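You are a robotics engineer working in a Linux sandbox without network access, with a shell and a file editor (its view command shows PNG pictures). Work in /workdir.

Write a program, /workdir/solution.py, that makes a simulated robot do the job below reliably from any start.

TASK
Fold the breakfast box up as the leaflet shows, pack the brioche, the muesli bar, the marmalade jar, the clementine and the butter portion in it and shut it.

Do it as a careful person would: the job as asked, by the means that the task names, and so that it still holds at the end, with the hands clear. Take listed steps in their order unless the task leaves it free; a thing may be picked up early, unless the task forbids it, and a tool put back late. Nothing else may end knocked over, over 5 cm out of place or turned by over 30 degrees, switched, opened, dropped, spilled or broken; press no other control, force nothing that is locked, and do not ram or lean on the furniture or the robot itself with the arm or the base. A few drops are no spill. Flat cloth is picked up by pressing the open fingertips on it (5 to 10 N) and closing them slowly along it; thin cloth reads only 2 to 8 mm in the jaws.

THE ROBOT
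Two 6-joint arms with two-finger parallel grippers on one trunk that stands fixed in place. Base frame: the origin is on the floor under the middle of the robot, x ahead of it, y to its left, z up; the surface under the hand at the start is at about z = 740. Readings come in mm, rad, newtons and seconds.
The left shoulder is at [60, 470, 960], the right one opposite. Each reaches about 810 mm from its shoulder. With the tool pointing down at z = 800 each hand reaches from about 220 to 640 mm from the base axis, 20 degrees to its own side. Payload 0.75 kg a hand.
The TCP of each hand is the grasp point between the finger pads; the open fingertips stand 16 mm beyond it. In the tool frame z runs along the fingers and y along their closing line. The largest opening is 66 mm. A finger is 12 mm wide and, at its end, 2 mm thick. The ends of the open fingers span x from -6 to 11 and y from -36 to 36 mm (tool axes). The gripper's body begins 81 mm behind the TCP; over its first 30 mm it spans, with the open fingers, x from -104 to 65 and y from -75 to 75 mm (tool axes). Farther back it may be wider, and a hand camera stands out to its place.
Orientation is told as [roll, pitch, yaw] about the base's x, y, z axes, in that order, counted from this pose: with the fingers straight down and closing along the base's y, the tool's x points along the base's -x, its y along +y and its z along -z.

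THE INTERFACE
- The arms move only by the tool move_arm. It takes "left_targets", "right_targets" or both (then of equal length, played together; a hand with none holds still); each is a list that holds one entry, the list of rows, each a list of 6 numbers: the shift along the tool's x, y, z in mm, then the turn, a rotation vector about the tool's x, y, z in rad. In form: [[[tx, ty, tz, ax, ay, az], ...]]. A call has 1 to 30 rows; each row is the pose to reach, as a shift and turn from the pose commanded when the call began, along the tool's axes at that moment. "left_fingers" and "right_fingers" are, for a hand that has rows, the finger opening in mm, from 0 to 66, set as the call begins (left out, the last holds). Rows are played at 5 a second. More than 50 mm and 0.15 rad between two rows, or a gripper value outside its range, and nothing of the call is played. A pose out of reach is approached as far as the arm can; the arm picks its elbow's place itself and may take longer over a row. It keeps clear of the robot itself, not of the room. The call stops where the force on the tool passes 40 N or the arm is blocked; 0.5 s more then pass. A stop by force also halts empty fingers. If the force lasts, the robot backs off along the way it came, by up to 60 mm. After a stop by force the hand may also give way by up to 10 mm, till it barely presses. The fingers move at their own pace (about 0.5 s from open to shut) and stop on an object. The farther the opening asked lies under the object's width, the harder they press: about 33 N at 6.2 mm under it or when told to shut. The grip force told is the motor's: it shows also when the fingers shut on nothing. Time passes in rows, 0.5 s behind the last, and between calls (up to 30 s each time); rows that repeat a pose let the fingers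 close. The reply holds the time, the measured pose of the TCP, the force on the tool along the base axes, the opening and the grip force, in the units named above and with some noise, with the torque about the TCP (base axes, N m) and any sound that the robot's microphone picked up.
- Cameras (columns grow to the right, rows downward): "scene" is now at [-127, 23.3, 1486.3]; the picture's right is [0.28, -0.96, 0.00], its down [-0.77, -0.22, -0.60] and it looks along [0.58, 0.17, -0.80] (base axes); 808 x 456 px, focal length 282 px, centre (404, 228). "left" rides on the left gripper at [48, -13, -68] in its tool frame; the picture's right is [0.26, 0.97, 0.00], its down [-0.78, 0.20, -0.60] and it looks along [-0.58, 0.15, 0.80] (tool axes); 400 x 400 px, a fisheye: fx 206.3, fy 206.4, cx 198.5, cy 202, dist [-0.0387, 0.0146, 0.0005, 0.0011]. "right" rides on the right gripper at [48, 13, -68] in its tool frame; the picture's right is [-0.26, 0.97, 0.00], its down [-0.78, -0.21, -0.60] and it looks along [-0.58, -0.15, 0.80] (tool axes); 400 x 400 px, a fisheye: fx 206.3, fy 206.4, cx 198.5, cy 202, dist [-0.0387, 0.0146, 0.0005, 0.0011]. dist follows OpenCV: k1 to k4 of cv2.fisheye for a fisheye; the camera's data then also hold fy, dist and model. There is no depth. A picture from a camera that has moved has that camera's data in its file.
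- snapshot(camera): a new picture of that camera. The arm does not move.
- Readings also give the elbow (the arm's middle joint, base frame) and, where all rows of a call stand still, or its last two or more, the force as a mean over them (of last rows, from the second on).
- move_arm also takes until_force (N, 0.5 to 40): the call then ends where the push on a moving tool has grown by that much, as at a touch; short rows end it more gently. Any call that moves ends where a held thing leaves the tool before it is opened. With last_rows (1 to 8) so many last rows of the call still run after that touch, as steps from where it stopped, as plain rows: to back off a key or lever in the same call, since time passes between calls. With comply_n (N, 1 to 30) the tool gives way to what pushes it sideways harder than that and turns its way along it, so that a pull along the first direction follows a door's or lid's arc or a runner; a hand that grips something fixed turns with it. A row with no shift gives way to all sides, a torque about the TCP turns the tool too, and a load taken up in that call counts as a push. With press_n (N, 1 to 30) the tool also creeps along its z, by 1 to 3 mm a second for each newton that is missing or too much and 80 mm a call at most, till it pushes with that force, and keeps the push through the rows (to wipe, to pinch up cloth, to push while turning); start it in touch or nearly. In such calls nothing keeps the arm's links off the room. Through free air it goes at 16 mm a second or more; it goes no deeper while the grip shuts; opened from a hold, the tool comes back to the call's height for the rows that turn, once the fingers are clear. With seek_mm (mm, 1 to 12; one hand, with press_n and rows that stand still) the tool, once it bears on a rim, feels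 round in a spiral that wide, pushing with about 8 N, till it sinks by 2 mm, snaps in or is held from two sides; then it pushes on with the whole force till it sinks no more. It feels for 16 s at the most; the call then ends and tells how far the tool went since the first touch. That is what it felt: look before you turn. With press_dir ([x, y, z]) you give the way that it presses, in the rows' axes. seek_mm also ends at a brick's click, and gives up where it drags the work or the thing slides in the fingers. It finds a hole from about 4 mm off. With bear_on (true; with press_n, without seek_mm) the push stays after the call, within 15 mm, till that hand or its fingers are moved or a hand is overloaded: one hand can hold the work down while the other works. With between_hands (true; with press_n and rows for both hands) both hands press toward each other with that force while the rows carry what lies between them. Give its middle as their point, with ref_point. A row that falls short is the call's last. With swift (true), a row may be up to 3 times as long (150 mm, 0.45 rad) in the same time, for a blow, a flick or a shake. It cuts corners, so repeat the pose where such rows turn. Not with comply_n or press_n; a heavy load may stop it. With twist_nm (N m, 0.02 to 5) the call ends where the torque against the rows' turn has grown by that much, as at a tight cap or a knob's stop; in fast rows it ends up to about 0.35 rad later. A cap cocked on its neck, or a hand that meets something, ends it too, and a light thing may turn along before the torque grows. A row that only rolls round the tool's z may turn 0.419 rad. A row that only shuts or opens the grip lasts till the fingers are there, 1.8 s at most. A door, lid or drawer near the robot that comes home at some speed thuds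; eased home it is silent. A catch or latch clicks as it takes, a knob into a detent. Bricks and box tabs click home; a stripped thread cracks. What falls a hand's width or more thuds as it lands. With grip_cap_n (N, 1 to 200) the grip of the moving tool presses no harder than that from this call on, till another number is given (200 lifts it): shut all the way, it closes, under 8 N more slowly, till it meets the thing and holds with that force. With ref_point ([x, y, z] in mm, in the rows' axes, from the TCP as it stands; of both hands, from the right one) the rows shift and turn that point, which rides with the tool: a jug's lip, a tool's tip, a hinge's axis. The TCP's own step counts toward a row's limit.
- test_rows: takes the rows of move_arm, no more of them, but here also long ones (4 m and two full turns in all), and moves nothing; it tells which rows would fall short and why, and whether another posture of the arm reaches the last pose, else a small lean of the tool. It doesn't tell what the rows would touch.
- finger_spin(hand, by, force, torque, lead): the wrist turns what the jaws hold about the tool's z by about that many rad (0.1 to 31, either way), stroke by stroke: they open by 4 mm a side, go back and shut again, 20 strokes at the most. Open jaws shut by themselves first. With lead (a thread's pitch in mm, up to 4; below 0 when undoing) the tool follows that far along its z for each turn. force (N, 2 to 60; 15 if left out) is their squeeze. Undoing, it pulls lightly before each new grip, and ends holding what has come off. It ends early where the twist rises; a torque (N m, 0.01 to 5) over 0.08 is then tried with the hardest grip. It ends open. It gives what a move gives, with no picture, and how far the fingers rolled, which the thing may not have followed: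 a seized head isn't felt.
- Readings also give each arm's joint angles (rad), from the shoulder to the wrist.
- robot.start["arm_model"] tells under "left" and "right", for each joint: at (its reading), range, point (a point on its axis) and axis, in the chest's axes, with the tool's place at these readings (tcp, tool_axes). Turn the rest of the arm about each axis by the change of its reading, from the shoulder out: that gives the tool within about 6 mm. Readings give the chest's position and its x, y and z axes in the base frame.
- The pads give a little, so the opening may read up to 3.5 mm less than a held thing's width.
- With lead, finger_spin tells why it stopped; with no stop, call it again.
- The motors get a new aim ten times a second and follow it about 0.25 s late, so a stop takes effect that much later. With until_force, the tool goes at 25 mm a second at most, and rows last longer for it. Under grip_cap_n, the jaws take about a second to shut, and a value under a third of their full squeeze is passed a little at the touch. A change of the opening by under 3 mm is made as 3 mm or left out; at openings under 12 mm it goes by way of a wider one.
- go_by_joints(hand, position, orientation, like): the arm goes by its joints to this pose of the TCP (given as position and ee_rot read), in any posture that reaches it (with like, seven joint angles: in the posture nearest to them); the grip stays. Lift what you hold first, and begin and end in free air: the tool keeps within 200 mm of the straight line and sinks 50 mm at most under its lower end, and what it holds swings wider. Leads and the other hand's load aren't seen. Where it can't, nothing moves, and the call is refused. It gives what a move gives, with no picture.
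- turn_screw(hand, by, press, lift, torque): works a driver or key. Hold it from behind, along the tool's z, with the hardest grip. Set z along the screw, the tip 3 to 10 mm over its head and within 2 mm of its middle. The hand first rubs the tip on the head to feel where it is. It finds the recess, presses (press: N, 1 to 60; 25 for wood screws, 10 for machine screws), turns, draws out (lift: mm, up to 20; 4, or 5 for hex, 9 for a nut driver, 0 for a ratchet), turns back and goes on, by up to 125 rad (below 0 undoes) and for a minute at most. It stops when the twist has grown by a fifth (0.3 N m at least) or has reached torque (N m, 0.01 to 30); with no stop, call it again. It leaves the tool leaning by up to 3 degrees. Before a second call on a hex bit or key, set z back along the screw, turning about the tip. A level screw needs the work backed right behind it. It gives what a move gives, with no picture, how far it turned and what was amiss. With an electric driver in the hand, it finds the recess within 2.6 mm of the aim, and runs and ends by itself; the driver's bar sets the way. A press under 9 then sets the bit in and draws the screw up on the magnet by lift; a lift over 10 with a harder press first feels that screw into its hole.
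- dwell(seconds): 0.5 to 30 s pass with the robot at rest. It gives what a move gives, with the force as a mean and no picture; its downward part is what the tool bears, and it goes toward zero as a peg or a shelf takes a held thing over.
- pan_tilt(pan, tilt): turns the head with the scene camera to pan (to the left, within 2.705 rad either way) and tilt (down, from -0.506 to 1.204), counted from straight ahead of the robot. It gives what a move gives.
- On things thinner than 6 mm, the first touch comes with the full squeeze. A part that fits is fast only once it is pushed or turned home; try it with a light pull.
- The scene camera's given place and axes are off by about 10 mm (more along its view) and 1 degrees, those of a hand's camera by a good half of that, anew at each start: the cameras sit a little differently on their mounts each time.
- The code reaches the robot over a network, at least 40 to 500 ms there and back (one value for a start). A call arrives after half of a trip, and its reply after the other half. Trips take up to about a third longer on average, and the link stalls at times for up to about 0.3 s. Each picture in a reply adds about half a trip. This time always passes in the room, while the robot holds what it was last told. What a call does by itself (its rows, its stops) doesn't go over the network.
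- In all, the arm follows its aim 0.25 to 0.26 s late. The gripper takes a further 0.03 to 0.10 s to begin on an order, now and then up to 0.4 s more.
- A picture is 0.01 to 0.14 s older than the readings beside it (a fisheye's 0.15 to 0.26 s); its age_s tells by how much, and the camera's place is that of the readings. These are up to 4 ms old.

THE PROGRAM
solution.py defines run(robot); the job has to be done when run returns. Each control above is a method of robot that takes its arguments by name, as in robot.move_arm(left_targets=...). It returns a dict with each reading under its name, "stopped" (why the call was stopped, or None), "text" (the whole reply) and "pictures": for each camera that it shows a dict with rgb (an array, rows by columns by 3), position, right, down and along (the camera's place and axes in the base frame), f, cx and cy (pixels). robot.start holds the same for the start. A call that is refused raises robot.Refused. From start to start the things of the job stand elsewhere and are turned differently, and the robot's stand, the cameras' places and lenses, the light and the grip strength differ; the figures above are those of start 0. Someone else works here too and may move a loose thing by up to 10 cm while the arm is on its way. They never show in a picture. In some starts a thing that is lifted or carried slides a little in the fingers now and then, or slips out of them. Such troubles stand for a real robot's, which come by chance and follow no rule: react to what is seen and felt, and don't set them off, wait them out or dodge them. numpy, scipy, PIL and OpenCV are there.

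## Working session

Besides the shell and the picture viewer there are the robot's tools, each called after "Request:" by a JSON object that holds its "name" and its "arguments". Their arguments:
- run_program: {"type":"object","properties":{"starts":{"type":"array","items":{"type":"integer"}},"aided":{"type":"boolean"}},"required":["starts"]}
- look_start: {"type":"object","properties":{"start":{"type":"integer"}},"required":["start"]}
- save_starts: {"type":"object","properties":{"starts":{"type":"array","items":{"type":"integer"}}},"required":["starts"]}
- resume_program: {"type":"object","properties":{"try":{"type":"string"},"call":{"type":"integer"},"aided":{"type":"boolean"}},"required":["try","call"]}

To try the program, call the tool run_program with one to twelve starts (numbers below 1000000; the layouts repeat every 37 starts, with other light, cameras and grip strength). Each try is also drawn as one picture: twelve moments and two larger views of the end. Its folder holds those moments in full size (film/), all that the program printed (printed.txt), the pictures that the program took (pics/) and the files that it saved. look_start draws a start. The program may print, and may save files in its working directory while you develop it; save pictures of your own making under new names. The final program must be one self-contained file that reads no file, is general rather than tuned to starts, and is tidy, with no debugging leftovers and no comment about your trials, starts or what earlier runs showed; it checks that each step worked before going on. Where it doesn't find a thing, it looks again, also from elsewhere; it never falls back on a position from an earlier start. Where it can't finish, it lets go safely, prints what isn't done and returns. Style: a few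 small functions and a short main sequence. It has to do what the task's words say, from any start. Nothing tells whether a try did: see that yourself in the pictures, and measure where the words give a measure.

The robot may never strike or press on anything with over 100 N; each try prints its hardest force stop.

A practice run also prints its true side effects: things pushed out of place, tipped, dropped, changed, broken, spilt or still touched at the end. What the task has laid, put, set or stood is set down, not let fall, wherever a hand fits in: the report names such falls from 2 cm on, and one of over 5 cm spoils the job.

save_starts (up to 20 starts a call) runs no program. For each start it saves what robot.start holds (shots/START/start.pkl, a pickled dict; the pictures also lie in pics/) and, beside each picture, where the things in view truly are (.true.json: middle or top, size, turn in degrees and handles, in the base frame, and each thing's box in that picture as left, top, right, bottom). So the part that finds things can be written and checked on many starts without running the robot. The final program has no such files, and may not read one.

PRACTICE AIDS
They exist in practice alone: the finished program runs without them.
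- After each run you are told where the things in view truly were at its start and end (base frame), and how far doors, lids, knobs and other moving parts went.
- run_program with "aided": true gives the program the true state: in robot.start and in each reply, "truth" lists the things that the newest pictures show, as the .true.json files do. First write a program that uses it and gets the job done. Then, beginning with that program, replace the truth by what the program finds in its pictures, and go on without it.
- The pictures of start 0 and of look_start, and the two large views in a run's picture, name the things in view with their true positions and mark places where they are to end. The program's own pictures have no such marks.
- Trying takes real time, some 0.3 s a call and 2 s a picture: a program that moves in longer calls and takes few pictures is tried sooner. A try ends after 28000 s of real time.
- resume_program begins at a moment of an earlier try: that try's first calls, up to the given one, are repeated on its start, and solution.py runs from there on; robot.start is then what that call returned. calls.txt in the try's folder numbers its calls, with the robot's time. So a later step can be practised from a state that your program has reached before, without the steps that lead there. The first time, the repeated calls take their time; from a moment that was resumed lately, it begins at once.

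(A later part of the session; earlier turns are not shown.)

```bash
cd /workdir; for s in 7 36; do echo "--- $s"; cut -c1-150 runs/096_start$s/log.txt; done
```

```text
--- 7
cal [ 1.4 -3.4 -0.5] [ 14.   4.  -7. -16. -27.  46.] [-8. -1. -1. -7.  9. 19.] [ 713.3 -261.1    0. ] [ 336.  -867.1    6.4]
== raise_sides 36 t=57
frame [ 436. -223.   14.] foot 0.8 [2.3, 3.8] 0s
  look 41 box[435, -220, 741] 14 t0 
pinch e[-2 -2  1] F[-8 -5 28] o63 box[435, -220, 742] 14 t0 nearBE=2 
roll e[-1  1  1] F[-9 -3 23] o60 box[434, -219, 742] 15 t0 nearBE=54 
  look 51 box[435, -216, 742] 15 t0 nearBE=26 
frame [ 437. -220.   14.] foot 0.8 [2.0, 1.7, 1.9] 0s
  look 55 box[435, -216, 742] 15 t0 
  look 63 box[442, -210, 742] 15 t0 nearBE=22 near=27  ERR [-0.5 -0.8  0. ] {'near': (23, 27)}
== flatten near 63 t=120
poke e[0 3 2] F[1 2 8] o0 box[442, -211, 742] 15 t0 nearBE=-1 near=11 
  look 73 box[441, -211, 742] 15 t0 near=20 nearBE=9 
rolled e[ 1 -1  1] F[-12  -9  22] o50 box[442, -211, 741] 15 t0 near=71 
  look 83 box[443, -210, 742] 15 t0 near=36  ERR [-0.4 -0.8  0. ] {'near': (32, 36)}
  look 87 box[443, -210, 742] 15 t0  ERR [ 0.8 -1.1  0. ] {'near': (33, 36)}
rolled e[ 1 -1  0] F[-9 -8 18] o42 box[443, -210, 741] 15 t0 near=87 
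  look 96 box[447, -208, 742] 14 t0 near=48  ERR [-0.1 -0.6  0.1] {'near': (45, 48)}
  look 100 box[447, -208, 742] 14 t0 
rolled e[ 1 -1  1] F[-11  -8  18] o35 box[447, -208, 741] 14 t0 near=97 
  look 109 box[448, -207, 742] 14 t0 near=55 
  look 113 box[448, -207, 742] 14 t0 
shut e[-1 -2  0] F[-6 -5  4] o2 box[448, -206, 741] 14 t0 near=86 
low e[ 1  2 -8] F[-14  -9  18] o13 box[473, -198, 741] 14 t0 near=128 nearBE=1 
  look 123 box[471, -199, 742] 15 t0 near=67 nearBE=9 
  look 127 box[471, -199, 742] 15 t0 
shut e[-1 -1  0] F[-5 -4  3] o2 box[471, -199, 741] 15 t0 near=87 
low e[ 2  2 -8] F[-15  -8  18] o13 box[498, -193, 741] 12 t0 near=129 nearBE=0 
  look 137 box[493, -193, 742] 14 t0 near=71 nearBE=9 
  look 141 box[493, -193, 742] 14 t0 
shut e[-1 -2 -1] F[-6 -4  1] o2 box[492, -194, 742] 14 t0 near=88 
  !! right hand out of reach, approached as far as the arm can: row 6 (row 6: joint 2 at its end (1 is at the shoulder); short by 4.0 mm and 0.0 rad)
low e[0 0 0] F[-11  -8   6] o15 box[501, -191, 742] 13 t0 near=128 nearBE=1 
  look 151 box[511, -188, 742] 11 t0 near=74 nearBE=9 
Traceback (most recent call last):
  File "solution.py", line 1386, in steps
    for step in ss: mark(job, step.__name__); step(job)
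                                              ~~~~^^^^^
  File "solution.py", line 988, in raise_sides
    crease_side(job, side)
    ~~~~~~~~~~~^^^^^^^^^^^
  File "solution.py", line 972, in crease_side
    raise Trouble(f"the {side} side doesn't stay up")
<run_path>.Trouble: the near side doesn't stay up

--- 36
cal [ 0.6  1.2 -0.2] [ 20.   4.  -4. -57. -23.  26.] [  6.   9. -15. -15.  18. -51.] [ 657.8 -458.9    0.7] [  173.6 -1007.1    -4.4]
== raise_sides 36 t=60
frame [ 426. -338.   -3.] foot 0.6 [1.5, 3.2] 0s
  look 41 box[425, -339, 741] -3 t0 
pinch e[-1 -3  0] F[-8 -2 23] o64 box[426, -340, 742] -3 t0 farBE=2 
roll e[ 3 -2  0] F[-10  -3  12] o56 box[427, -340, 742] -2 t0 farBE=51 
  look 51 box[427, -340, 742] -2 t0 farBE=25 
frame [ 410. -340.  -28.] foot 0.8 [2.0, 2.2, 0.7] 0s
  look 56 box[427, -340, 742] -2 t0 
  look 63 box[406, -340, 742] -28 t0 
frame [ 409. -338.  -28.] foot 0.7 [2.0, 2.2, 0.7] 0s
  look 68 box[406, -340, 742] -28 t0 
  look 76 box[403, -337, 742] -31 t0 farBE=19 far=26 
== flatten far 76 t=152
poke e[1 2 0] F[-6  1  6] o0 box[403, -337, 741] -30 t0 farBE=-1 far=16 
  look 84 box[403, -338, 742] -30 t0 far=21 farBE=8 
rolled e[0 1 0] F[-2  0 15] o49 box[401, -337, 741] -30 t0 far=73 
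  look 94 box[401, -337, 741] -30 t0 far=39 
  look 98 box[401, -337, 741] -30 t0 
rolled e[-1  2 -1] F[-5 -1 19] o39 box[403, -337, 741] -30 t0 far=95 
  look 107 box[399, -337, 742] -29 t0 far=52 
  look 111 box[399, -337, 742] -29 t0 
shut e[1 2 3] F[4 1 2] o2 box[398, -334, 741] -28 t0 far=85 
low e[ 5 -4 -2] F[ 9 -2 16] o16 box[399, -336, 741] -29 t0 far=141 farFE=-8 farBE=-9 
  look 121 box[390, -332, 742] -28 t0 far=86 farBE=-3 
frame [ 470. -340.  -14.] foot 0.8 [1.6, 2.5] 1s
  look 126 box[390, -332, 742] -28 t0 
  look 133 box[469, -343, 742] -14 t0 
frame [ 470. -340.  -14.] foot 0.8 [1.6, 2.4] 1s
  look 138 box[469, -343, 742] -14 t0 
pinch e[-3 -2  1] F[-10  -3  30] o61 box[469, -343, 742] -14 t0 nearBE=2 
roll e[-3  0  0] F[-10  -3  18] o58 box[469, -342, 742] -14 t0 nearBE=53 
  look 148 box[471, -336, 742] -13 t0 nearBE=26 far=84 
frame [ 472. -336.  -13.] foot 0.8 [2.5, 2.2, 1.9] 0s
  look 153 box[471, -336, 742] -13 t0 
  look 161 box[477, -335, 742] -13 t0 nearBE=24 near=28  ERR [ 1.  -0.1  0.2] {'near': (24, 28)}
== flatten near 161 t=352
poke e[0 1 1] F[2 1 8] o0 box[476, -335, 742] -13 t0 nearBE=-1 near=13 
  look 170 box[475, -335, 742] -13 t0 near=21 nearBE=8 
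rolled e[ 2  0 -1] F[-10  -4  16] o50 box[479, -334, 741] -14 t0 near=72 
  look 180 box[480, -335, 742] -13 t0 near=37 
  look 184 box[480, -335, 742] -13 t0 
rolled e[ 1 -1 -2] F[-10  -4  15] o42 box[481, -333, 741] -13 t0 near=89 
  look 193 box[483, -334, 742] -13 t0 near=48 
  look 197 box[483, -334, 742] -13 t0 
shut e[4 0 2] F[-1 -2  4] o5 box[494, -334, 741] -13 t0 near=77 
low e[ 1  2 -6] F[-7 -2 20] o18 box[496, -332, 741] -13 t0 near=140 nearBE=-6 nearFE=-6 
  look 207 box[500, -334, 741] -13 t0 near=79 nearBE=-3 
  look 211 box[500, -334, 741] -13 t0 
shut e[0 0 0] F[-4 -2  1] o2 box[501, -332, 742] -13 t0 near=88 
low e[ 2  4 -4] F[-14  -2  21] o17 box[510, -331, 741] -13 t0 near=143 nearBE=-14 nearFE=-14 
  look 221 box[515, -333, 742] -13 t0 near=84 nearBE=-3 nearFE=-10 
== end 221 t=502
```

```bash
cd /workdir && ls dev && wc -l dev/p*.py dev/dbg.py dev/aid.py && cat dev/p1_arm.py dev/p2_box.py
```

```text
aid.py
an10.py
an9.py
armdata.pkl
armfit.py
armfit2.py
dbg.py
e1.py
e10.py
e11.py
e12.py
e13.py
e14.py
e15.py
e16.py
e17.py
e18.py
e19.py
e2.py
e20.py
e21.py
e22.py
e23.py
e24.py
e25.py
e26.py
e27.py
e28.py
e29.py
e3.py
e30.py
e31.py
e32.py
e33.py
e34.py
e35.py
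e36.py
e37.py
e38.py
e39.py
e4.py
e40.py
e41.py
e42.py
e43.py
e44.py
e45.py
e46.py
e47.py
e48.py
e49.py
e5.py
e50.py
e6.py
e7.py
e8.py
e9.py
e_cal.py
f1.py
fingfit.py
fitshape.py
flatfit.py
kin.py
lay.py
lib0.py
mont.py
off.py
p1_arm.py
p2_box.py
p3_room.py
p4_see.py
p5_fold.py
p6_front.py
p7_lid.py
p8_job.py
plan0.py
sub.py
t1.py
t_cal.py
t_cal2.py
t_lay.py
t_track.py
top.py
vis0.py
  290 dev/p1_arm.py
   77 dev/p2_box.py
   64 dev/p3_room.py
  325 dev/p4_see.py
  260 dev/p5_fold.py
   86 dev/p6_front.py
  104 dev/p7_lid.py
   49 dev/p8_job.py
   20 dev/plan0.py
   62 dev/dbg.py
   80 dev/aid.py
 1417 total
import re
from functools import lru_cache

import cv2
import numpy as np
from scipy.optimize import least_squares
from scipy.spatial import ConvexHull
from scipy.spatial.transform import Rotation

# ---------------------------------------------------------------- geometry (mm, rad)

UP = np.array([0.0, 0.0, 1.0])
DEG = np.pi / 180


class Trouble(Exception):
    """A step that cannot be completed."""


def unit(v):
    v = np.asarray(v, float)
    return v / (np.linalg.norm(v, axis=-1, keepdims=True) + 1e-12)


def rx(a):
    c, s = np.cos(a), np.sin(a)
    return np.array([[1, 0, 0], [0, c, -s], [0, s, c]])


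def ry(a):
    c, s = np.cos(a), np.sin(a)
    return np.array([[c, 0, s], [0, 1, 0], [-s, 0, c]])


def rz(a):
    c, s = np.cos(a), np.sin(a)
    return np.array([[c, -s, 0], [s, c, 0], [0, 0, 1]])


def pose(p=(0, 0, 0), R=np.eye(3)):
    T = np.eye(4)
    T[:3, :3], T[:3, 3] = R, p
    return T


def inv(T):
    return pose(-T[:3, :3].T @ T[:3, 3], T[:3, :3].T)


def apply(T, points):
    return np.asarray(points, float) @ T[:3, :3].T + T[:3, 3]


def turn(point, axis, angle):
    """The rigid motion that turns about a line."""
    R = cv2.Rodrigues(unit(axis) * angle)[0]
    return pose(point - R @ point, R)


def nudge(d):
    """A small rigid motion: a shift, and a turn given as mm at 200 mm."""
    return pose(d[:3], cv2.Rodrigues(np.asarray(d[3:6], float) / 200)[0])


def rotvec(R):
    return Rotation.from_matrix(R).as_rotvec()


def blend(A, B, t):
    R = A[:3, :3] @ cv2.Rodrigues(rotvec(A[:3, :3].T @ B[:3, :3]) * t)[0]
    return pose(A[:3, 3] + (B[:3, 3] - A[:3, 3]) * t, R)


def separation(A, B):
    """The distance and the angle between two poses."""
    return np.linalg.norm([B[:3, 3] - A[:3, 3], rotvec(A[:3, :3].T @ B[:3, :3])], axis=1)


def raised(T, dz):
    return pose((0, 0, dz)) @ T


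# ---------------------------------------------------------------- arms

DOWN = np.diag([-1.0, 1.0, -1.0])
TIP = pose((4, 0, 16))                  # all hand poses are of the point between the fingertips
FLIPS = np.eye(4), np.diag([-1.0, -1.0, 1.0, 1.0])      # a hand works the same either way round
UPPER_ARM, FOREARM, WRIST, CRANK = 305.9, 300.0, 199.8, 0.196
Q_LOW = np.array([-3.05, -1.81, 0.30, -3.05, 0.12, -3.05])
Q_HIGH = np.array([3.05, 1.2217, 3.10, 3.05, 2.199, 3.05])
STIFFNESS = np.array([64.0, 265.0, 227.0, 70.0, 30.0, 10.0])     # of the joints, N m/rad


def drawn_up(q):
    return np.array([q[0], 0.04, 1.44, 0.0, 1.66, q[5]])


def backed(T, distance):
    return T @ pose((0, 0, -distance))


class Arm:
    """One arm: its kinematics, its calibration and what it was last told."""

    def __init__(self, name, start):
        self.name, self.side = name, 1 if name == "right" else -1
        self.shoulder = np.array([60.0, -470.0 * self.side, 960.0])
        self.offsets, self.mount = np.zeros(6), MOUNTS[name]
        self.read(start)
        self.resync()

    def read(self, reply):
        R = Rotation.from_euler("xyz", reply[self.name + "_ee_rot"]).as_matrix() @ DOWN
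        self.reading = pose(reply[self.name + "_position"], R)
        self.q = self.joints(self.reading)
        self.opening = reply[self.name + "_opening"]
        self.force = np.array(reply[self.name + "_contact_force"])

    def resync(self):
        """Takes the measured pose as the commanded one, as the robot does after a stop."""
        self.told, self.goal, self.checks = self.reading, self.q, 0
        self.heading, self.strain = np.zeros(6), np.zeros(6)

    def observe(self):
        """Corrects the record of the commanded pose by where the arm came to rest in free air."""
        self.checks += 1
        self.told = blend(self.told, self.forward(self.q + self.lead(self.goal)), max(0.15, 1 / (self.checks + 0.2)))

    def forward(self, q):
        waist = rz(self.side * q[0])
        fore = waist @ ry(q[1] + q[2])
        R = fore @ rz(self.side * q[3]) @ ry(q[4]) @ rz(self.side * q[5])
        elbow = self.shoulder + (waist @ ry(q[1] + CRANK))[:, 2] * UPPER_ARM
        return pose(elbow + fore[:, 2] * FOREARM + R[:, 2] * WRIST, R)

    def joints(self, T):
        """The joint angles for a pose of the TCP, or for a stack of poses."""
        w = T[..., :3, 3] - T[..., :3, 2] * WRIST - self.shoulder
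        waist = np.arctan2(w[..., 1], w[..., 0])
        bend = np.arccos(np.clip(((w * w).sum(-1) - UPPER_ARM ** 2 - FOREARM ** 2) / (2 * UPPER_ARM * FOREARM), -1, 1))
        lift = np.arctan2(np.hypot(w[..., 0], w[..., 1]), w[..., 2])
        lift -= np.arctan2(FOREARM * np.sin(bend), UPPER_ARM + FOREARM * np.cos(bend))
        level = (T[..., 0, :3] + 1j * T[..., 1, :3]) * np.exp(-1j * waist)[..., None]
        steep = (T[..., 2, :3] + 1j * level.real) * np.exp(-1j * (lift + bend))[..., None]
        return np.stack([self.side * waist, lift - CRANK, bend + CRANK,
                         self.side * np.arctan2(level.imag[..., 2], steep.imag[..., 2]),
                         np.arccos(np.clip(steep.real[..., 2], -1, 1)),
                         self.side * np.arctan2(steep.real[..., 1], -steep.real[..., 0])], -1)

    def tip_at(self, q):
        return self.forward(q + self.offsets) @ TIP

    def joints_for(self, tip):
        return self.joints(tip @ inv(TIP)) - self.offsets

    @property
    def tip(self):
        return self.tip_at(self.q)

    @property
    def aim(self):
        return self.tip_at(self.goal)

    def lead(self, q):
        """How far the joints trail their aim through friction and weight, on their present heading."""
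        elbow = UPPER_ARM * np.sin(q[1] + CRANK)
        hand = np.linalg.norm((apply(self.forward(q), (0, 0, -WRIST / 2)) - self.shoulder)[:2])
        load = (elbow + hand) / 1000 - 0.7
        friction = np.array([1.8, 14 + 14.4 * load, 6.6, 3.4, 3.2, 3.0])
        sag = np.array([0, -7.2 - 21.8 * load, 9.5 - 0.047 * (hand - elbow), 0, 0, 0])
        return (friction * self.heading + sag) / 1000

    def strain_for(self, q, force):
        """How far the soft joints must be aimed beyond q for the fingertips to exert this force."""
        here = self.tip_at(q)[:3, 3]
        return np.array([(self.tip_at(q + d)[:3, 3] - here) @ force for d in np.eye(6) / 1000]) / STIFFNESS

    def legs(self, path, step):
        """For each leg of a path of poses or (pose, force) pairs: the rows that it needs, its poses, its strains."""
        last, strain = self.aim, self.strain
        for point in path:
            T, force = point if isinstance(point, tuple) else (point, np.zeros(3))
            more = self.strain_for(self.joints_for(T), force) - strain
            span = max(*separation(last, T) / (step, min(0.1, step / 80)), np.abs(more).max() / 0.04)
            yield max(1, int(np.ceil(span))), last, T, strain, more
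            last, strain = T, strain + more

    def leg_steps(self, n, start, end, strain, more):
        return [(self.joints_for(blend(start, end, t)), strain + more * t) for t in np.arange(1, n + 1) / n]

    def steps(self, path, step):
        return [s for leg in self.legs(path, step) for s in self.leg_steps(*leg)]

    def swing(self, postures):
        """Steps that turn all joints evenly from the present aim through these joint angles."""
        out = []
        for start, end in zip([self.goal, *postures], postures):
            poses = [self.forward(q) for q in np.linspace(start, end, 21)]
            pace = np.max([separation(A, B) / (34, 0.115) for A, B in zip(poses, poses[1:])])
            out += [(q, np.zeros(6)) for q in np.linspace(start, end, 2 + int(20 * pace))[1:]]
        return out

    def rejoining(self, steps):
        """These steps, after a stop has put the arm off them."""
        return [tuple(s) for s in np.linspace((self.goal, self.strain), steps[0], 4)[1:-1]] + steps

    def rows(self, steps):
        """Rows of move_arm for these steps, each leading by the joints' friction."""
        base, rows = inv(self.told), []
        for q, strain in steps:
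            self.heading = np.clip(self.heading + 500 * (q + strain - self.goal - self.strain), -1, 1)
            self.goal, self.strain, wanted = q, strain, self.forward(q + strain + self.lead(q))
            self.told = blend(self.told, wanted, 1 / max(1, *separation(self.told, wanted) / (48, 0.144)))
            D = base @ self.told
            rows.append([float(x) for x in (*D[:3, 3], *rotvec(D[:3, :3]))])
        return rows


class Body:
    """The robot: both arms and the cameras."""

    def __init__(self, robot):
        self.robot, self.reply = robot, robot.start
        self.arms = self.left, self.right = Arm("left", robot.start), Arm("right", robot.start)

    def take(self, reply):
        self.reply = reply
        self.left.read(reply)
        self.right.read(reply)

    def play(self, steps, fingers={}, free=False, **options):
        """Plays lists of steps, one for each moving arm. Tells whether they ran to their end."""
        count = max(len(s) for s in steps.values())
        steps = {arm: s + s[-1:] * (count - len(s)) for arm, s in steps.items()}
        while any(steps.values()):
            call = dict(options)
            for arm in steps:
                call[arm.name + "_targets"] = [arm.rows(steps[arm][:30])]
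                if fingers.get(arm) is not None:
                    call[arm.name + "_fingers"] = float(fingers[arm])
            self.take(self.robot.move_arm(**call))
            if not self.reply["stopped"] and "out of reach" not in self.reply["text"]:
                steps = {arm: s[30:] for arm, s in steps.items()}
                continue
            for arm in steps:
                arm.resync()
            slip = re.search(r"row (\d+).*left the tool", self.reply["text"])
            if not slip:
                return False
            steps = {arm: arm.rejoining(s[int(slip[1]) - 1:]) for arm, s in steps.items()}
        if free:
            for arm in steps:
                arm.observe()
        return True

    def move(self, arm, path, step=30, fingers=None, **options):
        return self.play({arm: arm.steps(path, step)}, {arm: fingers}, **options)

    def together(self, paths, step=30, fingers={}, **options):
        """Moves both arms in step through paths of equal length."""
        steps = {arm: [] for arm in paths}
        for legs in zip(*(arm.legs(path, step) for arm, path in paths.items())):
            for arm, leg in zip(paths, legs):
                steps[arm] += arm.leg_steps(max(other[0] for other in legs), *leg[1:])
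        return self.play(steps, fingers, **options)

    def travel(self, arm, T, fingers=None):
        """Takes a hand to a pose by way of a drawn-up posture that clears everything on the table."""
        q = arm.joints_for(T)
        return self.play({arm: arm.swing([drawn_up(arm.goal), drawn_up(q), q])}, {arm: fingers}, True, grip_cap_n=200)

    def retire(self, arm):
        """Draws an arm up and turns it out of the way."""
        aside = drawn_up(np.r_[0.15, arm.goal[1:]])
        return self.play({arm: arm.swing([drawn_up(arm.goal), aside])}, free=True)

    def grip(self, arm, opening, force=200, rows=3):
        return self.play({arm: [(arm.goal, arm.strain)] * rows}, {arm: opening}, grip_cap_n=force)

    def wait(self, seconds):
        self.take(self.robot.dwell(seconds=seconds))

    def picture(self, camera):
        return self.robot.snapshot(camera=camera)["pictures"][camera]


def reaching(arm, p, tilt):
    """A hand at p that points away from its shoulder by this many degrees and closes level."""
    d = np.asarray(p) - arm.shoulder
    return pose(p, rz(np.arctan2(d[1], d[0])) @ ry(-tilt * DEG) @ DOWN)


# ---------------------------------------------------------------- the box
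# Its frame lies on the table under the middle of the floor: y points to the front wall, x to the far side.

TABLE, TABLE_SIZE, CARD = 740.0, (710.0, 1220.0), 3.0


def mirrored(half):
    return half + [(-x, y) for x, y in half[::-1]]


PANELS = {      # name: parent, a point of the crease, the way that the panel runs from it, outline
    "floor": (None, (0, 0), (1, 0), mirrored([(101.5, -96.6), (101.5, 96.6)])),
    "front": ("floor", (0, 96.6), (0, 1), mirrored([(101.5, 96.6), (101.5, 154.6)])),
    "top": ("front", (0, 154.6), (0, 1), mirrored([(98.7, 154.6), (98.7, 161.5)])),
    "inner": ("top", (0, 161.5), (0, 1), mirrored([(98.7, 161.5), (95.9, 217.7), (73.7, 217.7), (73.7, 220.7),
                                                   (40.5, 220.7), (40.5, 217.7)])),
    "back": ("floor", (0, -96.6), (0, -1), mirrored([(101.5, -154.6), (101.5, -96.6)])),
    "lid": ("back", (0, -154.6), (0, -1), mirrored([(97, -337.6), (97, -154.6)])),
    "flap": ("lid", (0, -337.6), (0, -1), mirrored([(80.5, -387.8), (92.5, -337.6)])),
}
for _side, _x in (("far", 1), ("near", -1)):
    PANELS[_side] = ("floor", (101.5 * _x, 0), (_x, 0),
                     [(x * _x, y) for x, y in ((101.5, -93.2), (159.6, -93.2), (159.6, 93.2), (101.5, 93.2))])
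    PANELS[_side + " wing"] = ("lid", (97 * _x, -246), (_x, 0), [(x * _x, y) for x, y in (
        (97, -331.6), (147, -311.7), (147, -216.2), (135, -192.3), (118, -169.7), (97, -159.3))])
    for _end, _y in ((" front ear", 1), (" back ear", -1)):
        PANELS[_side + _end] = (_side, (101.5 * _x, 93.2 * _y), (0, _y), [(x * _x, y * _y) for x, y in (
            (104, 93.2), (157.7, 93.2), (157.7, 133.2), (147.6, 153.3), (104, 153.3))])
EARS = "far back ear", "near front ear", "near back ear", "far front ear"


@lru_cache(1000)
def folding(name, angle):
    _, point, way, _ = PANELS[name]
    return turn(np.array([*point, CARD / 2]), (way[1], -way[0], 0), angle * DEG)


class Box:
    """Where the box lies and how far each of its creases is bent, in degrees."""

    def __init__(self, frame, angles=None):
        self.frame, self.angles = frame, dict(angles or dict.fromkeys(PANELS, 0.0))

    def placed(self, name):
        """The motion that takes a panel from the drawing of the blank to its place."""
        parent = PANELS[name][0]
        return self.placed(parent) @ folding(name, self.angles[name]) if parent else self.frame

    def frames(self):
        return np.array([self.placed(name) for name in PANELS])

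    def folded(self, angles):
        return Box(self.frame, {**self.angles, **angles})

    def outline(self, name, z=CARD / 2):
        return apply(self.placed(name), [(x, y, z) for x, y in PANELS[name][3]])

    def crease(self, name):
        """The frame of a panel's crease: y along it, x the way of the unbent panel, z out of its inner face."""
        parent, point, way, _ = PANELS[name]
        return self.placed(parent) @ pose((*point, CARD / 2), rz(np.arctan2(way[1], way[0])))


def gripping(x, y, heading):
    """A hand that holds a panel by its faces, in its crease's frame, with the fingers pointing this way (degrees)."""
    return pose((x, y, 0), rz(heading * DEG) @ np.array([[0, 0, 1], [1, 0, 0], [0, 1, 0]]))


def bent(angle):
    return pose(R=ry(-angle * DEG))


def across(p, lean=0.0, tilt=0.0, flip=1):
    """A hand in a crease's frame that closes across the crease, leaning away from it and tilted along it."""
    return pose(p, ry(lean * DEG) @ rx(tilt * DEG) @ rz(-flip * 90 * DEG) @ DOWN)
```

```bash
cd /workdir && cat dev/p3_room.py dev/p5_fold.py
```

```text
# ---------------------------------------------------------------- room to work in

HAND = np.array([(x, y, z, 1) for xs, w, zs in (((-32, 24), 75, (-86, -112)), ((-108,), 22, (-101, -151)),
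                                                ((61,), 28, (-72, -110)), ((-45, 45), 45, (-260,)))
                 for x in xs for y in (-w, w) for z in zs], float).T
LEAFLET_WIDTH, LEAFLET_HEIGHT, LEAFLET_SLOPE = 420.0, 270.0, 0.45


class Room:
    """What stands round the box: the leaflet, the table with the wall on its right, and the food."""

    def __init__(self, leaflet, table):
        self.leaflet, self.table, self.food = leaflet, table, {}

    def gap(self, points):
        x, y, z = np.moveaxis(apply(inv(self.leaflet), points), -1, 0)
        leaflet = np.maximum(np.maximum(LEAFLET_SLOPE * z - x, np.abs(y) - LEAFLET_WIDTH / 2), z - LEAFLET_HEIGHT)
        return np.minimum(leaflet, apply(inv(self.table), points)[..., 1])

    def eases(self, arm, path):
        """For each way round of the hand: 1 or more if the path is comfortable, under 0 if it can't be done."""
        out, path = [], np.concatenate([backed(path[..., :1, :, :], 60), path], -3)
        inset, _, height = np.moveaxis(apply(inv(self.table), path[..., :3, 3]), -1, 0)
        backing = np.minimum(np.where(height < 4, inset / 15 - 1.3, np.inf), (path[..., 0, 3] - 250) / 25)
        for flip in FLIPS:
            points = np.swapaxes((path @ flip)[..., :3, :] @ HAND, -1, -2)
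            platform = np.maximum(points[..., 0] - 190, points[..., 2] - 850)
            gap = np.minimum(np.minimum(self.gap(points) - 5, platform), 20 * (points[..., 2] - TABLE - CARD))
            q = arm.joints_for(path @ flip)
            slack, jump = np.minimum(q - Q_LOW, Q_HIGH - q).min(-1), np.abs(np.diff(q, axis=-2)).max((-1, -2)) > 4
            out.append(np.min([slack / 0.16, gap.min(-1) / 15, backing], (0, -1)) - 3 * jump)
        return np.array(out)

    def ease(self, arm, path):
        return self.eases(arm, path).max(0)

    def easiest(self, box, arm, *plans):
        return max(plans, key=lambda plan: min(self.ease(arm, plan(box)), 1))

    def footing(self, box, frames):
        """Like ease, for the box lying at each of these frames."""
        model = Box(np.eye(4), box.angles)
        rim = np.concatenate([np.linspace(P, np.roll(P, 1, 0), 3, endpoint=False).reshape(-1, 3)
                              for P in map(model.outline, PANELS)])
        points = rim @ np.swapaxes(frames[:, :3, :3], 1, 2) + frames[:, None, :3, 3]
        score = np.minimum((self.gap(points).min(1) - 8) / 15, apply(inv(self.table), points[:, :12])[..., 0].min(1) / 30)
        for food in self.food.values():
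            gap = (np.abs(apply(inv(food.frame), points)) - food.size / 2).max(-1).min(1)
            score = np.minimum(score, 0.6 + gap / 100)
        return score

    def best_frame(self, box, tasks, turns):
        """Where the box should lie for these tasks: each is an arm and the plans that it can choose from."""
        frames = np.array([box.frame] + [pose((x, y, TABLE), rz(a * DEG)) for x in range(320, 521, 15)
                                         for y in range(-340, 61, 20) for a in turns])
        score = np.minimum(self.footing(box, frames), 1)
        for arm, *plans in tasks:
            alive = score > min(score.max() - 0.5, 0)
            eases = [self.ease(arm, frames[alive, None] @ plan(Box(np.eye(4), box.angles))) for plan in plans]
            score[alive] = np.minimum(score[alive], np.max(eases, 0))
        way = np.linalg.norm((frames - box.frame)[:, :2] * (200, 0, 0, 1), axis=(1, 2))
        return frames[np.argmax(score - way / 1500 - 0.2 * (way > 0))]


# ---------------------------------------------------------------- plans: paths of a hand, given the box

def outward(name):
    """The signs of x and y in the part of the blank where this panel's crease lies."""
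    return np.sign(PANELS[name][1])


def turning(box, name, hand, angles):
    return np.array([box.crease(name) @ bent(a) @ hand for a in angles])


def joined(*plans):
    return lambda box: np.concatenate([plan(box) for plan in plans])


def plan_slide(box):
    return np.array([box.frame @ pose((0, -70, CARD), DOWN)])


def plan_lift_ear(ear):
    """One fingertip stands at the ear's crease, the other takes its end by the edge, and the hand rolls."""
    x, y = outward(ear)
    return lambda box: turning(box, ear, across((28, -25 * x * y, 0.5), 3), range(0, 53, 4))


def plan_lever(ear):
    """The lifted ear, taken across its width, is the lever that gets its side off the table."""
    x, y = outward(ear)
    return lambda box: turning(box, PANELS[ear][0], across((29.4, 123 * x * y, 5.5)), range(0, 57, 4))


def plan_roll_side(side):
    """One fingertip stands in the crease, the other finger lies against the side's edge, and the hand rolls."""
    return lambda box: turning(box, side, across((29 * np.cos(box.angles[side] * DEG) - 1, 0, 2.5)), range(0, 51, 5))


def plan_fold(name, hand, start, end):
    return lambda box: turning(box, name, hand, np.linspace(box.angles[name] if start is None else start, end, 25))


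def plan_hold(name, hand):
    return lambda box: turning(box, name, hand, [box.angles[name]])


def plan_side(side):
    """The box is lifted on the way, so that a bent ear can pass the panel under it."""
    lifts = [pose(UP * z) for z in np.interp(np.linspace(88, 136, 25), (92, 120, 129, 136), (0, 10, 10, 0))]
    return lambda box: lifts @ plan_fold(side, gripping(30, 0, 180), 88, 136)(box)


def plan_ear(ear):
    x, y = outward(ear)
    return plan_fold(ear, gripping(34, -40 * x * y, 90 * x * y), None, 150)


# ---------------------------------------------------------------- handling the box

def arrive(job, arm, plan, opening, back=60, flip=None, look=True):
    """Brings a hand before the start of a plan, looks at the box from there and gives the path as it then is."""
    if flip is None:
        flip = FLIPS[np.argmax(job.room.eases(arm, plan(job.box)))]
    job.body.travel(arm, backed(plan(job.box)[0] @ flip, back), opening)
    if look:
        job.look(arm)
    return plan(job.box) @ flip


def take_panel(job, arm, plan, flip=None):
    """Grips a panel by its faces at the start of a plan and gives the path."""
    for _ in range(3):
        path = arrive(job, arm, plan, 32, flip=flip)
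        job.body.move(arm, [backed(path[0], 30), path[0]], 12)
        job.body.grip(arm, 0, rows=1)
        if 1.0 < arm.opening < 14:
            return path
        let_go(job, arm)
    raise Trouble("the fingers find no card")


def let_go(job, arm, opening=26, back=60):
    job.body.move(arm, [arm.aim, arm.aim, backed(arm.aim, back)], 15, opening, grip_cap_n=200)


def place_box(job, tasks, handles, turns=range(-42, 29, 7)):
    """Moves the box, by the best of these handles, to where the arms can do these tasks."""
    body, room, arm = job.body, job.room, job.body.right
    for _ in range(3):
        eases = [room.ease(arm, plan(job.box)) for plan in handles]
        plans = [plan for plan, ease in zip(handles, eases) if ease >= min(0.2, max(eases))]
        goal = room.best_frame(job.box, tasks + [(arm, *plans)], turns)
        if np.allclose(goal, job.box.frame):
            return
        way = np.array([blend(job.box.frame, goal, t) for t in np.linspace(0, 1, 12)]) @ inv(job.box.frame)
        eases = [room.eases(arm, way @ plan(job.box)[0]) for plan in plans]
        best = np.argmax([min(e.max(), 1) for e in eases])
        hand = handles[plans[best]](job, arm, plans[best], FLIPS[np.argmax(eases[best])])[0]
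        lift, force = (0, -8 * UP) if plans[best] is plan_slide else (2, 0 * UP)
        body.move(arm, [(raised(blend(job.box.frame, goal, t) @ inv(job.box.frame) @ hand, lift), force)
                        for t in np.linspace(0, 1, 6)], 10)
        job.box.frame = goal
        let_go(job, arm, min(66, arm.opening + 22))
        job.look(arm)


def press_blank(job, arm, plan, flip):
    path = arrive(job, arm, plan, 50, flip=flip)
    job.body.move(arm, [backed(path[0], 15), path[0]], 10)
    return path


def lift_ear(job, ear):
    body, arm, press = job.body, job.body.right, -13 * UP
    for _ in range(6):
        path = arrive(job, arm, plan_lift_ear(ear), 66)
        crease = job.box.crease(ear)
        landing = pose(crease[:3, 0] * 3) @ path[0]
        body.move(arm, [raised(landing, 10)], free=True)
        body.move(arm, [landing, (landing, -4 * UP)], 4)
        path = raised(path, np.clip(arm.tip[2, 3] - landing[2, 3], -3, 4))
        rocking = [pose(-crease[:3, 0]) @ turn(path[0, :3, 3], crease[:3, 1], -a * DEG) @ path[0] for a in np.linspace(0.5, 3, 9)]
        body.move(arm, [(rocking[0], press)], 4)
        body.move(arm, [(T, press) for T in rocking], 4, 30, grip_cap_n=5); rp(body, 'pinch', arm)
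        smooth = body.move(arm, [(raised(T, i / 6), press * min(1, 1.6 - i / 10)) for i, T in enumerate(path[1:])], 4); rp(body, 'roll', arm)
        job.box.angles[ear] = 24 if arm.opening > 40 else 3
        body.wait(2)
        body.move(arm, [raised(arm.aim, z) for z in (4, 6, 8)] + [raised(path[-5], 60)], 15, 66, grip_cap_n=200)
        job.look(arm, {ear: (0, 45)})
        if job.box.angles[ear] > 16:
            return
        press = press - UP * (2 if smooth else -3)
    raise Trouble(f"the {ear} doesn't come off the table")


def take_ear(job, arm, plan, flip=None):
    """Grips a lifted ear across its width at the start of a plan and gives the path."""
    for _ in range(3):
        path = arrive(job, arm, plan, 66, 70, flip)
        job.body.move(arm, [backed(path[0], 45), path[0]], 10)
        job.body.grip(arm, 30, 14, rows=4)
        if arm.opening > 36:
            return path
        let_go(job, arm, 66)
    raise Trouble("the fingers find no ear")


def lever_side(job, ear):
    body, arm, side = job.body, job.body.right, PANELS[ear][0]
    for _ in range(4):
        if job.box.angles[ear] <= 16:
            lift_ear(job, ear)
        place_box(job, [(arm, plan_roll_side(side)), (arm, plan_side(side))], {plan_lever(ear): take_ear})
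        path = take_ear(job, arm, plan_lever(ear))
        body.move(arm, [(T, -3 * UP) for T in path], 6)
        body.wait(3)
        job.box.angles[side] = 27
        away = raised(backed(path[-1], 3), 2)
        body.move(arm, [away] * 4 + [backed(away, 45), backed(path[4], 80)], 12, 66, grip_cap_n=200)
        job.look(arm, {side: (0, 45), ear: (-10, 45)})
        if job.box.angles[side] > 14:
            return
    raise Trouble(f"the {side} side doesn't come off the table")


def flatten_ear(job, ear):
    """Pushes the lever back in line with its side, where it won't jam."""
    body, arm, (x, y) = job.body, job.body.right, outward(ear)
    R = (job.box.crease(PANELS[ear][0]) @ across((0, 0, 0), -15))[:3, :3]
    path = arrive(job, arm, lambda box: np.array([pose(apply(box.crease(ear) @ bent(a), (45, -22 * x * y, 1.5)), R)
                                                  for a in (45, 20, -8)]), 0, 20, look=False)
    body.move(arm, list(path), 6); rp(body, 'poke', arm)
    body.wait(2)
    body.move(arm, [path[0], backed(path[0], 40)])
    job.box.angles[ear] = 6


def roll_side(job, side):
    body, arm = job.body, job.body.right
    for _ in range(6):
        angle, span = job.box.angles[side], 58 * np.cos(job.box.angles[side] * DEG)
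        if angle > 46:
            return
        path = arrive(job, arm, plan_roll_side(side), min(66, span + 16), 75)
        body.move(arm, [backed(path[0], 15), (path[0], -3 * UP)], 8)
        body.grip(arm, span - 5, 12)
        body.move(arm, [(T, -6 * UP) for T in path], 5); rp(body, 'rolled', arm)
        body.wait(3)
        job.box.angles[side] = rest = 0.62 * (angle + 41)
        body.move(arm, list(path[max(1, round((rest - angle) / 5)):][::-1]), 8)
        let_go(job, arm, min(66, span + 16), 75)
        job.look(arm, {side: (10, 70)})
    raise Trouble(f"the {side} side doesn't come up")


def crease_side(job, side):
    """Bends a side far inward and holds it there, so that it springs back to about upright."""
    body, arm = job.body, job.body.right
    for _ in range(3):
        roll_side(job, side)
        path = arrive(job, arm, plan_side(side), 52)
        crease = job.box.crease(side)
        start = pose(apply(crease @ bent(job.box.angles[side]), (32, 0, 0)), path[0, :3, :3])
        body.move(arm, [backed(start, 40), start], 12)
        body.move(arm, [blend(start, path[0], t) for t in np.linspace(0, 1, 7)], 12, 0, grip_cap_n=10)
        body.grip(arm, 0, rows=1); rp(body, 'shut', arm)
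        if body.move(arm, list(path), 10):
            low = pose(apply(crease @ bent(149), (40, 0, 5)), path[-1, :3, :3])
            body.move(arm, [(blend(path[-1], low, t), -11 * t * UP) for t in np.linspace(0, 1, 15)], fingers=14); rp(body, 'low', arm)
            body.wait(5)
        body.move(arm, [path[12], path[0], backed(path[0], 60)], 10, 26)
        job.box.angles.update({side: 86, side + " front ear": -10, side + " back ear": -10})
        job.look(arm, {side: (40, 100), side + " front ear": (-44, 30), side + " back ear": (-44, 30)})
        if job.box.angles[side] > 81:
            return
    raise Trouble(f"the {side} side doesn't stay up")


def side_handles(*sides):
    return {plan_hold(side, gripping(38, 0, 180)): take_panel for side in sides}


def raise_sides(job):
    room, arm = job.room, job.body.right
    plans = {plan_lift_ear(ear): ear for ear in EARS}
    place_box(job, [(arm, *plans)], {plan_slide: press_blank}, place_of(job.box.frame)[2:])
    for turn_of_second in (False, True):
        ear = plans[room.easiest(job.box, arm, *plans)]
        side = PANELS[ear][0]
        lever_side(job, ear); mark(job, 'flatten ' + side)
        flatten_ear(job, ear)
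        crease_side(job, side)
        if not turn_of_second:
            other = "far" if side == "near" else "near"
            plans = {joined(plan_lift_ear(ear), plan_lever(ear), plan_roll_side(other), plan_side(other)): ear
                     for ear in EARS if other in ear}
            place_box(job, [(arm, *plans)], side_handles(side))


def plan_pin(box):
    """The left fingertips come down on the end of the blank."""
    return np.array([box.crease("front") @ across((100, 0, z), 48) @ pose(R=rz(90 * DEG)) for z in (15, 5)])


def fold_ears(job):
    body, left, right = job.body, job.body.left, job.body.right
    place_box(job, [(left, plan_pin)] + [(right, plan_ear(ear)) for ear in EARS], side_handles("near", "far"))
    body.retire(right)
    pin = arrive(job, left, plan_pin, 50, 40, look=False)
    body.move(left, [*pin, (pin[1], -7 * UP)], 10)
    for ear in EARS:
        path = take_panel(job, right, plan_ear(ear))
        body.move(right, list(path), 10)
        body.wait(4)
        body.move(right, list(path[:14:-1]), 10)
        job.box.angles[ear] = 87
        let_go(job, right)
    let_go(job, left, 50, 90)
    body.retire(left)
    job.look(right, dict.fromkeys(EARS, (-10, 60)))
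```

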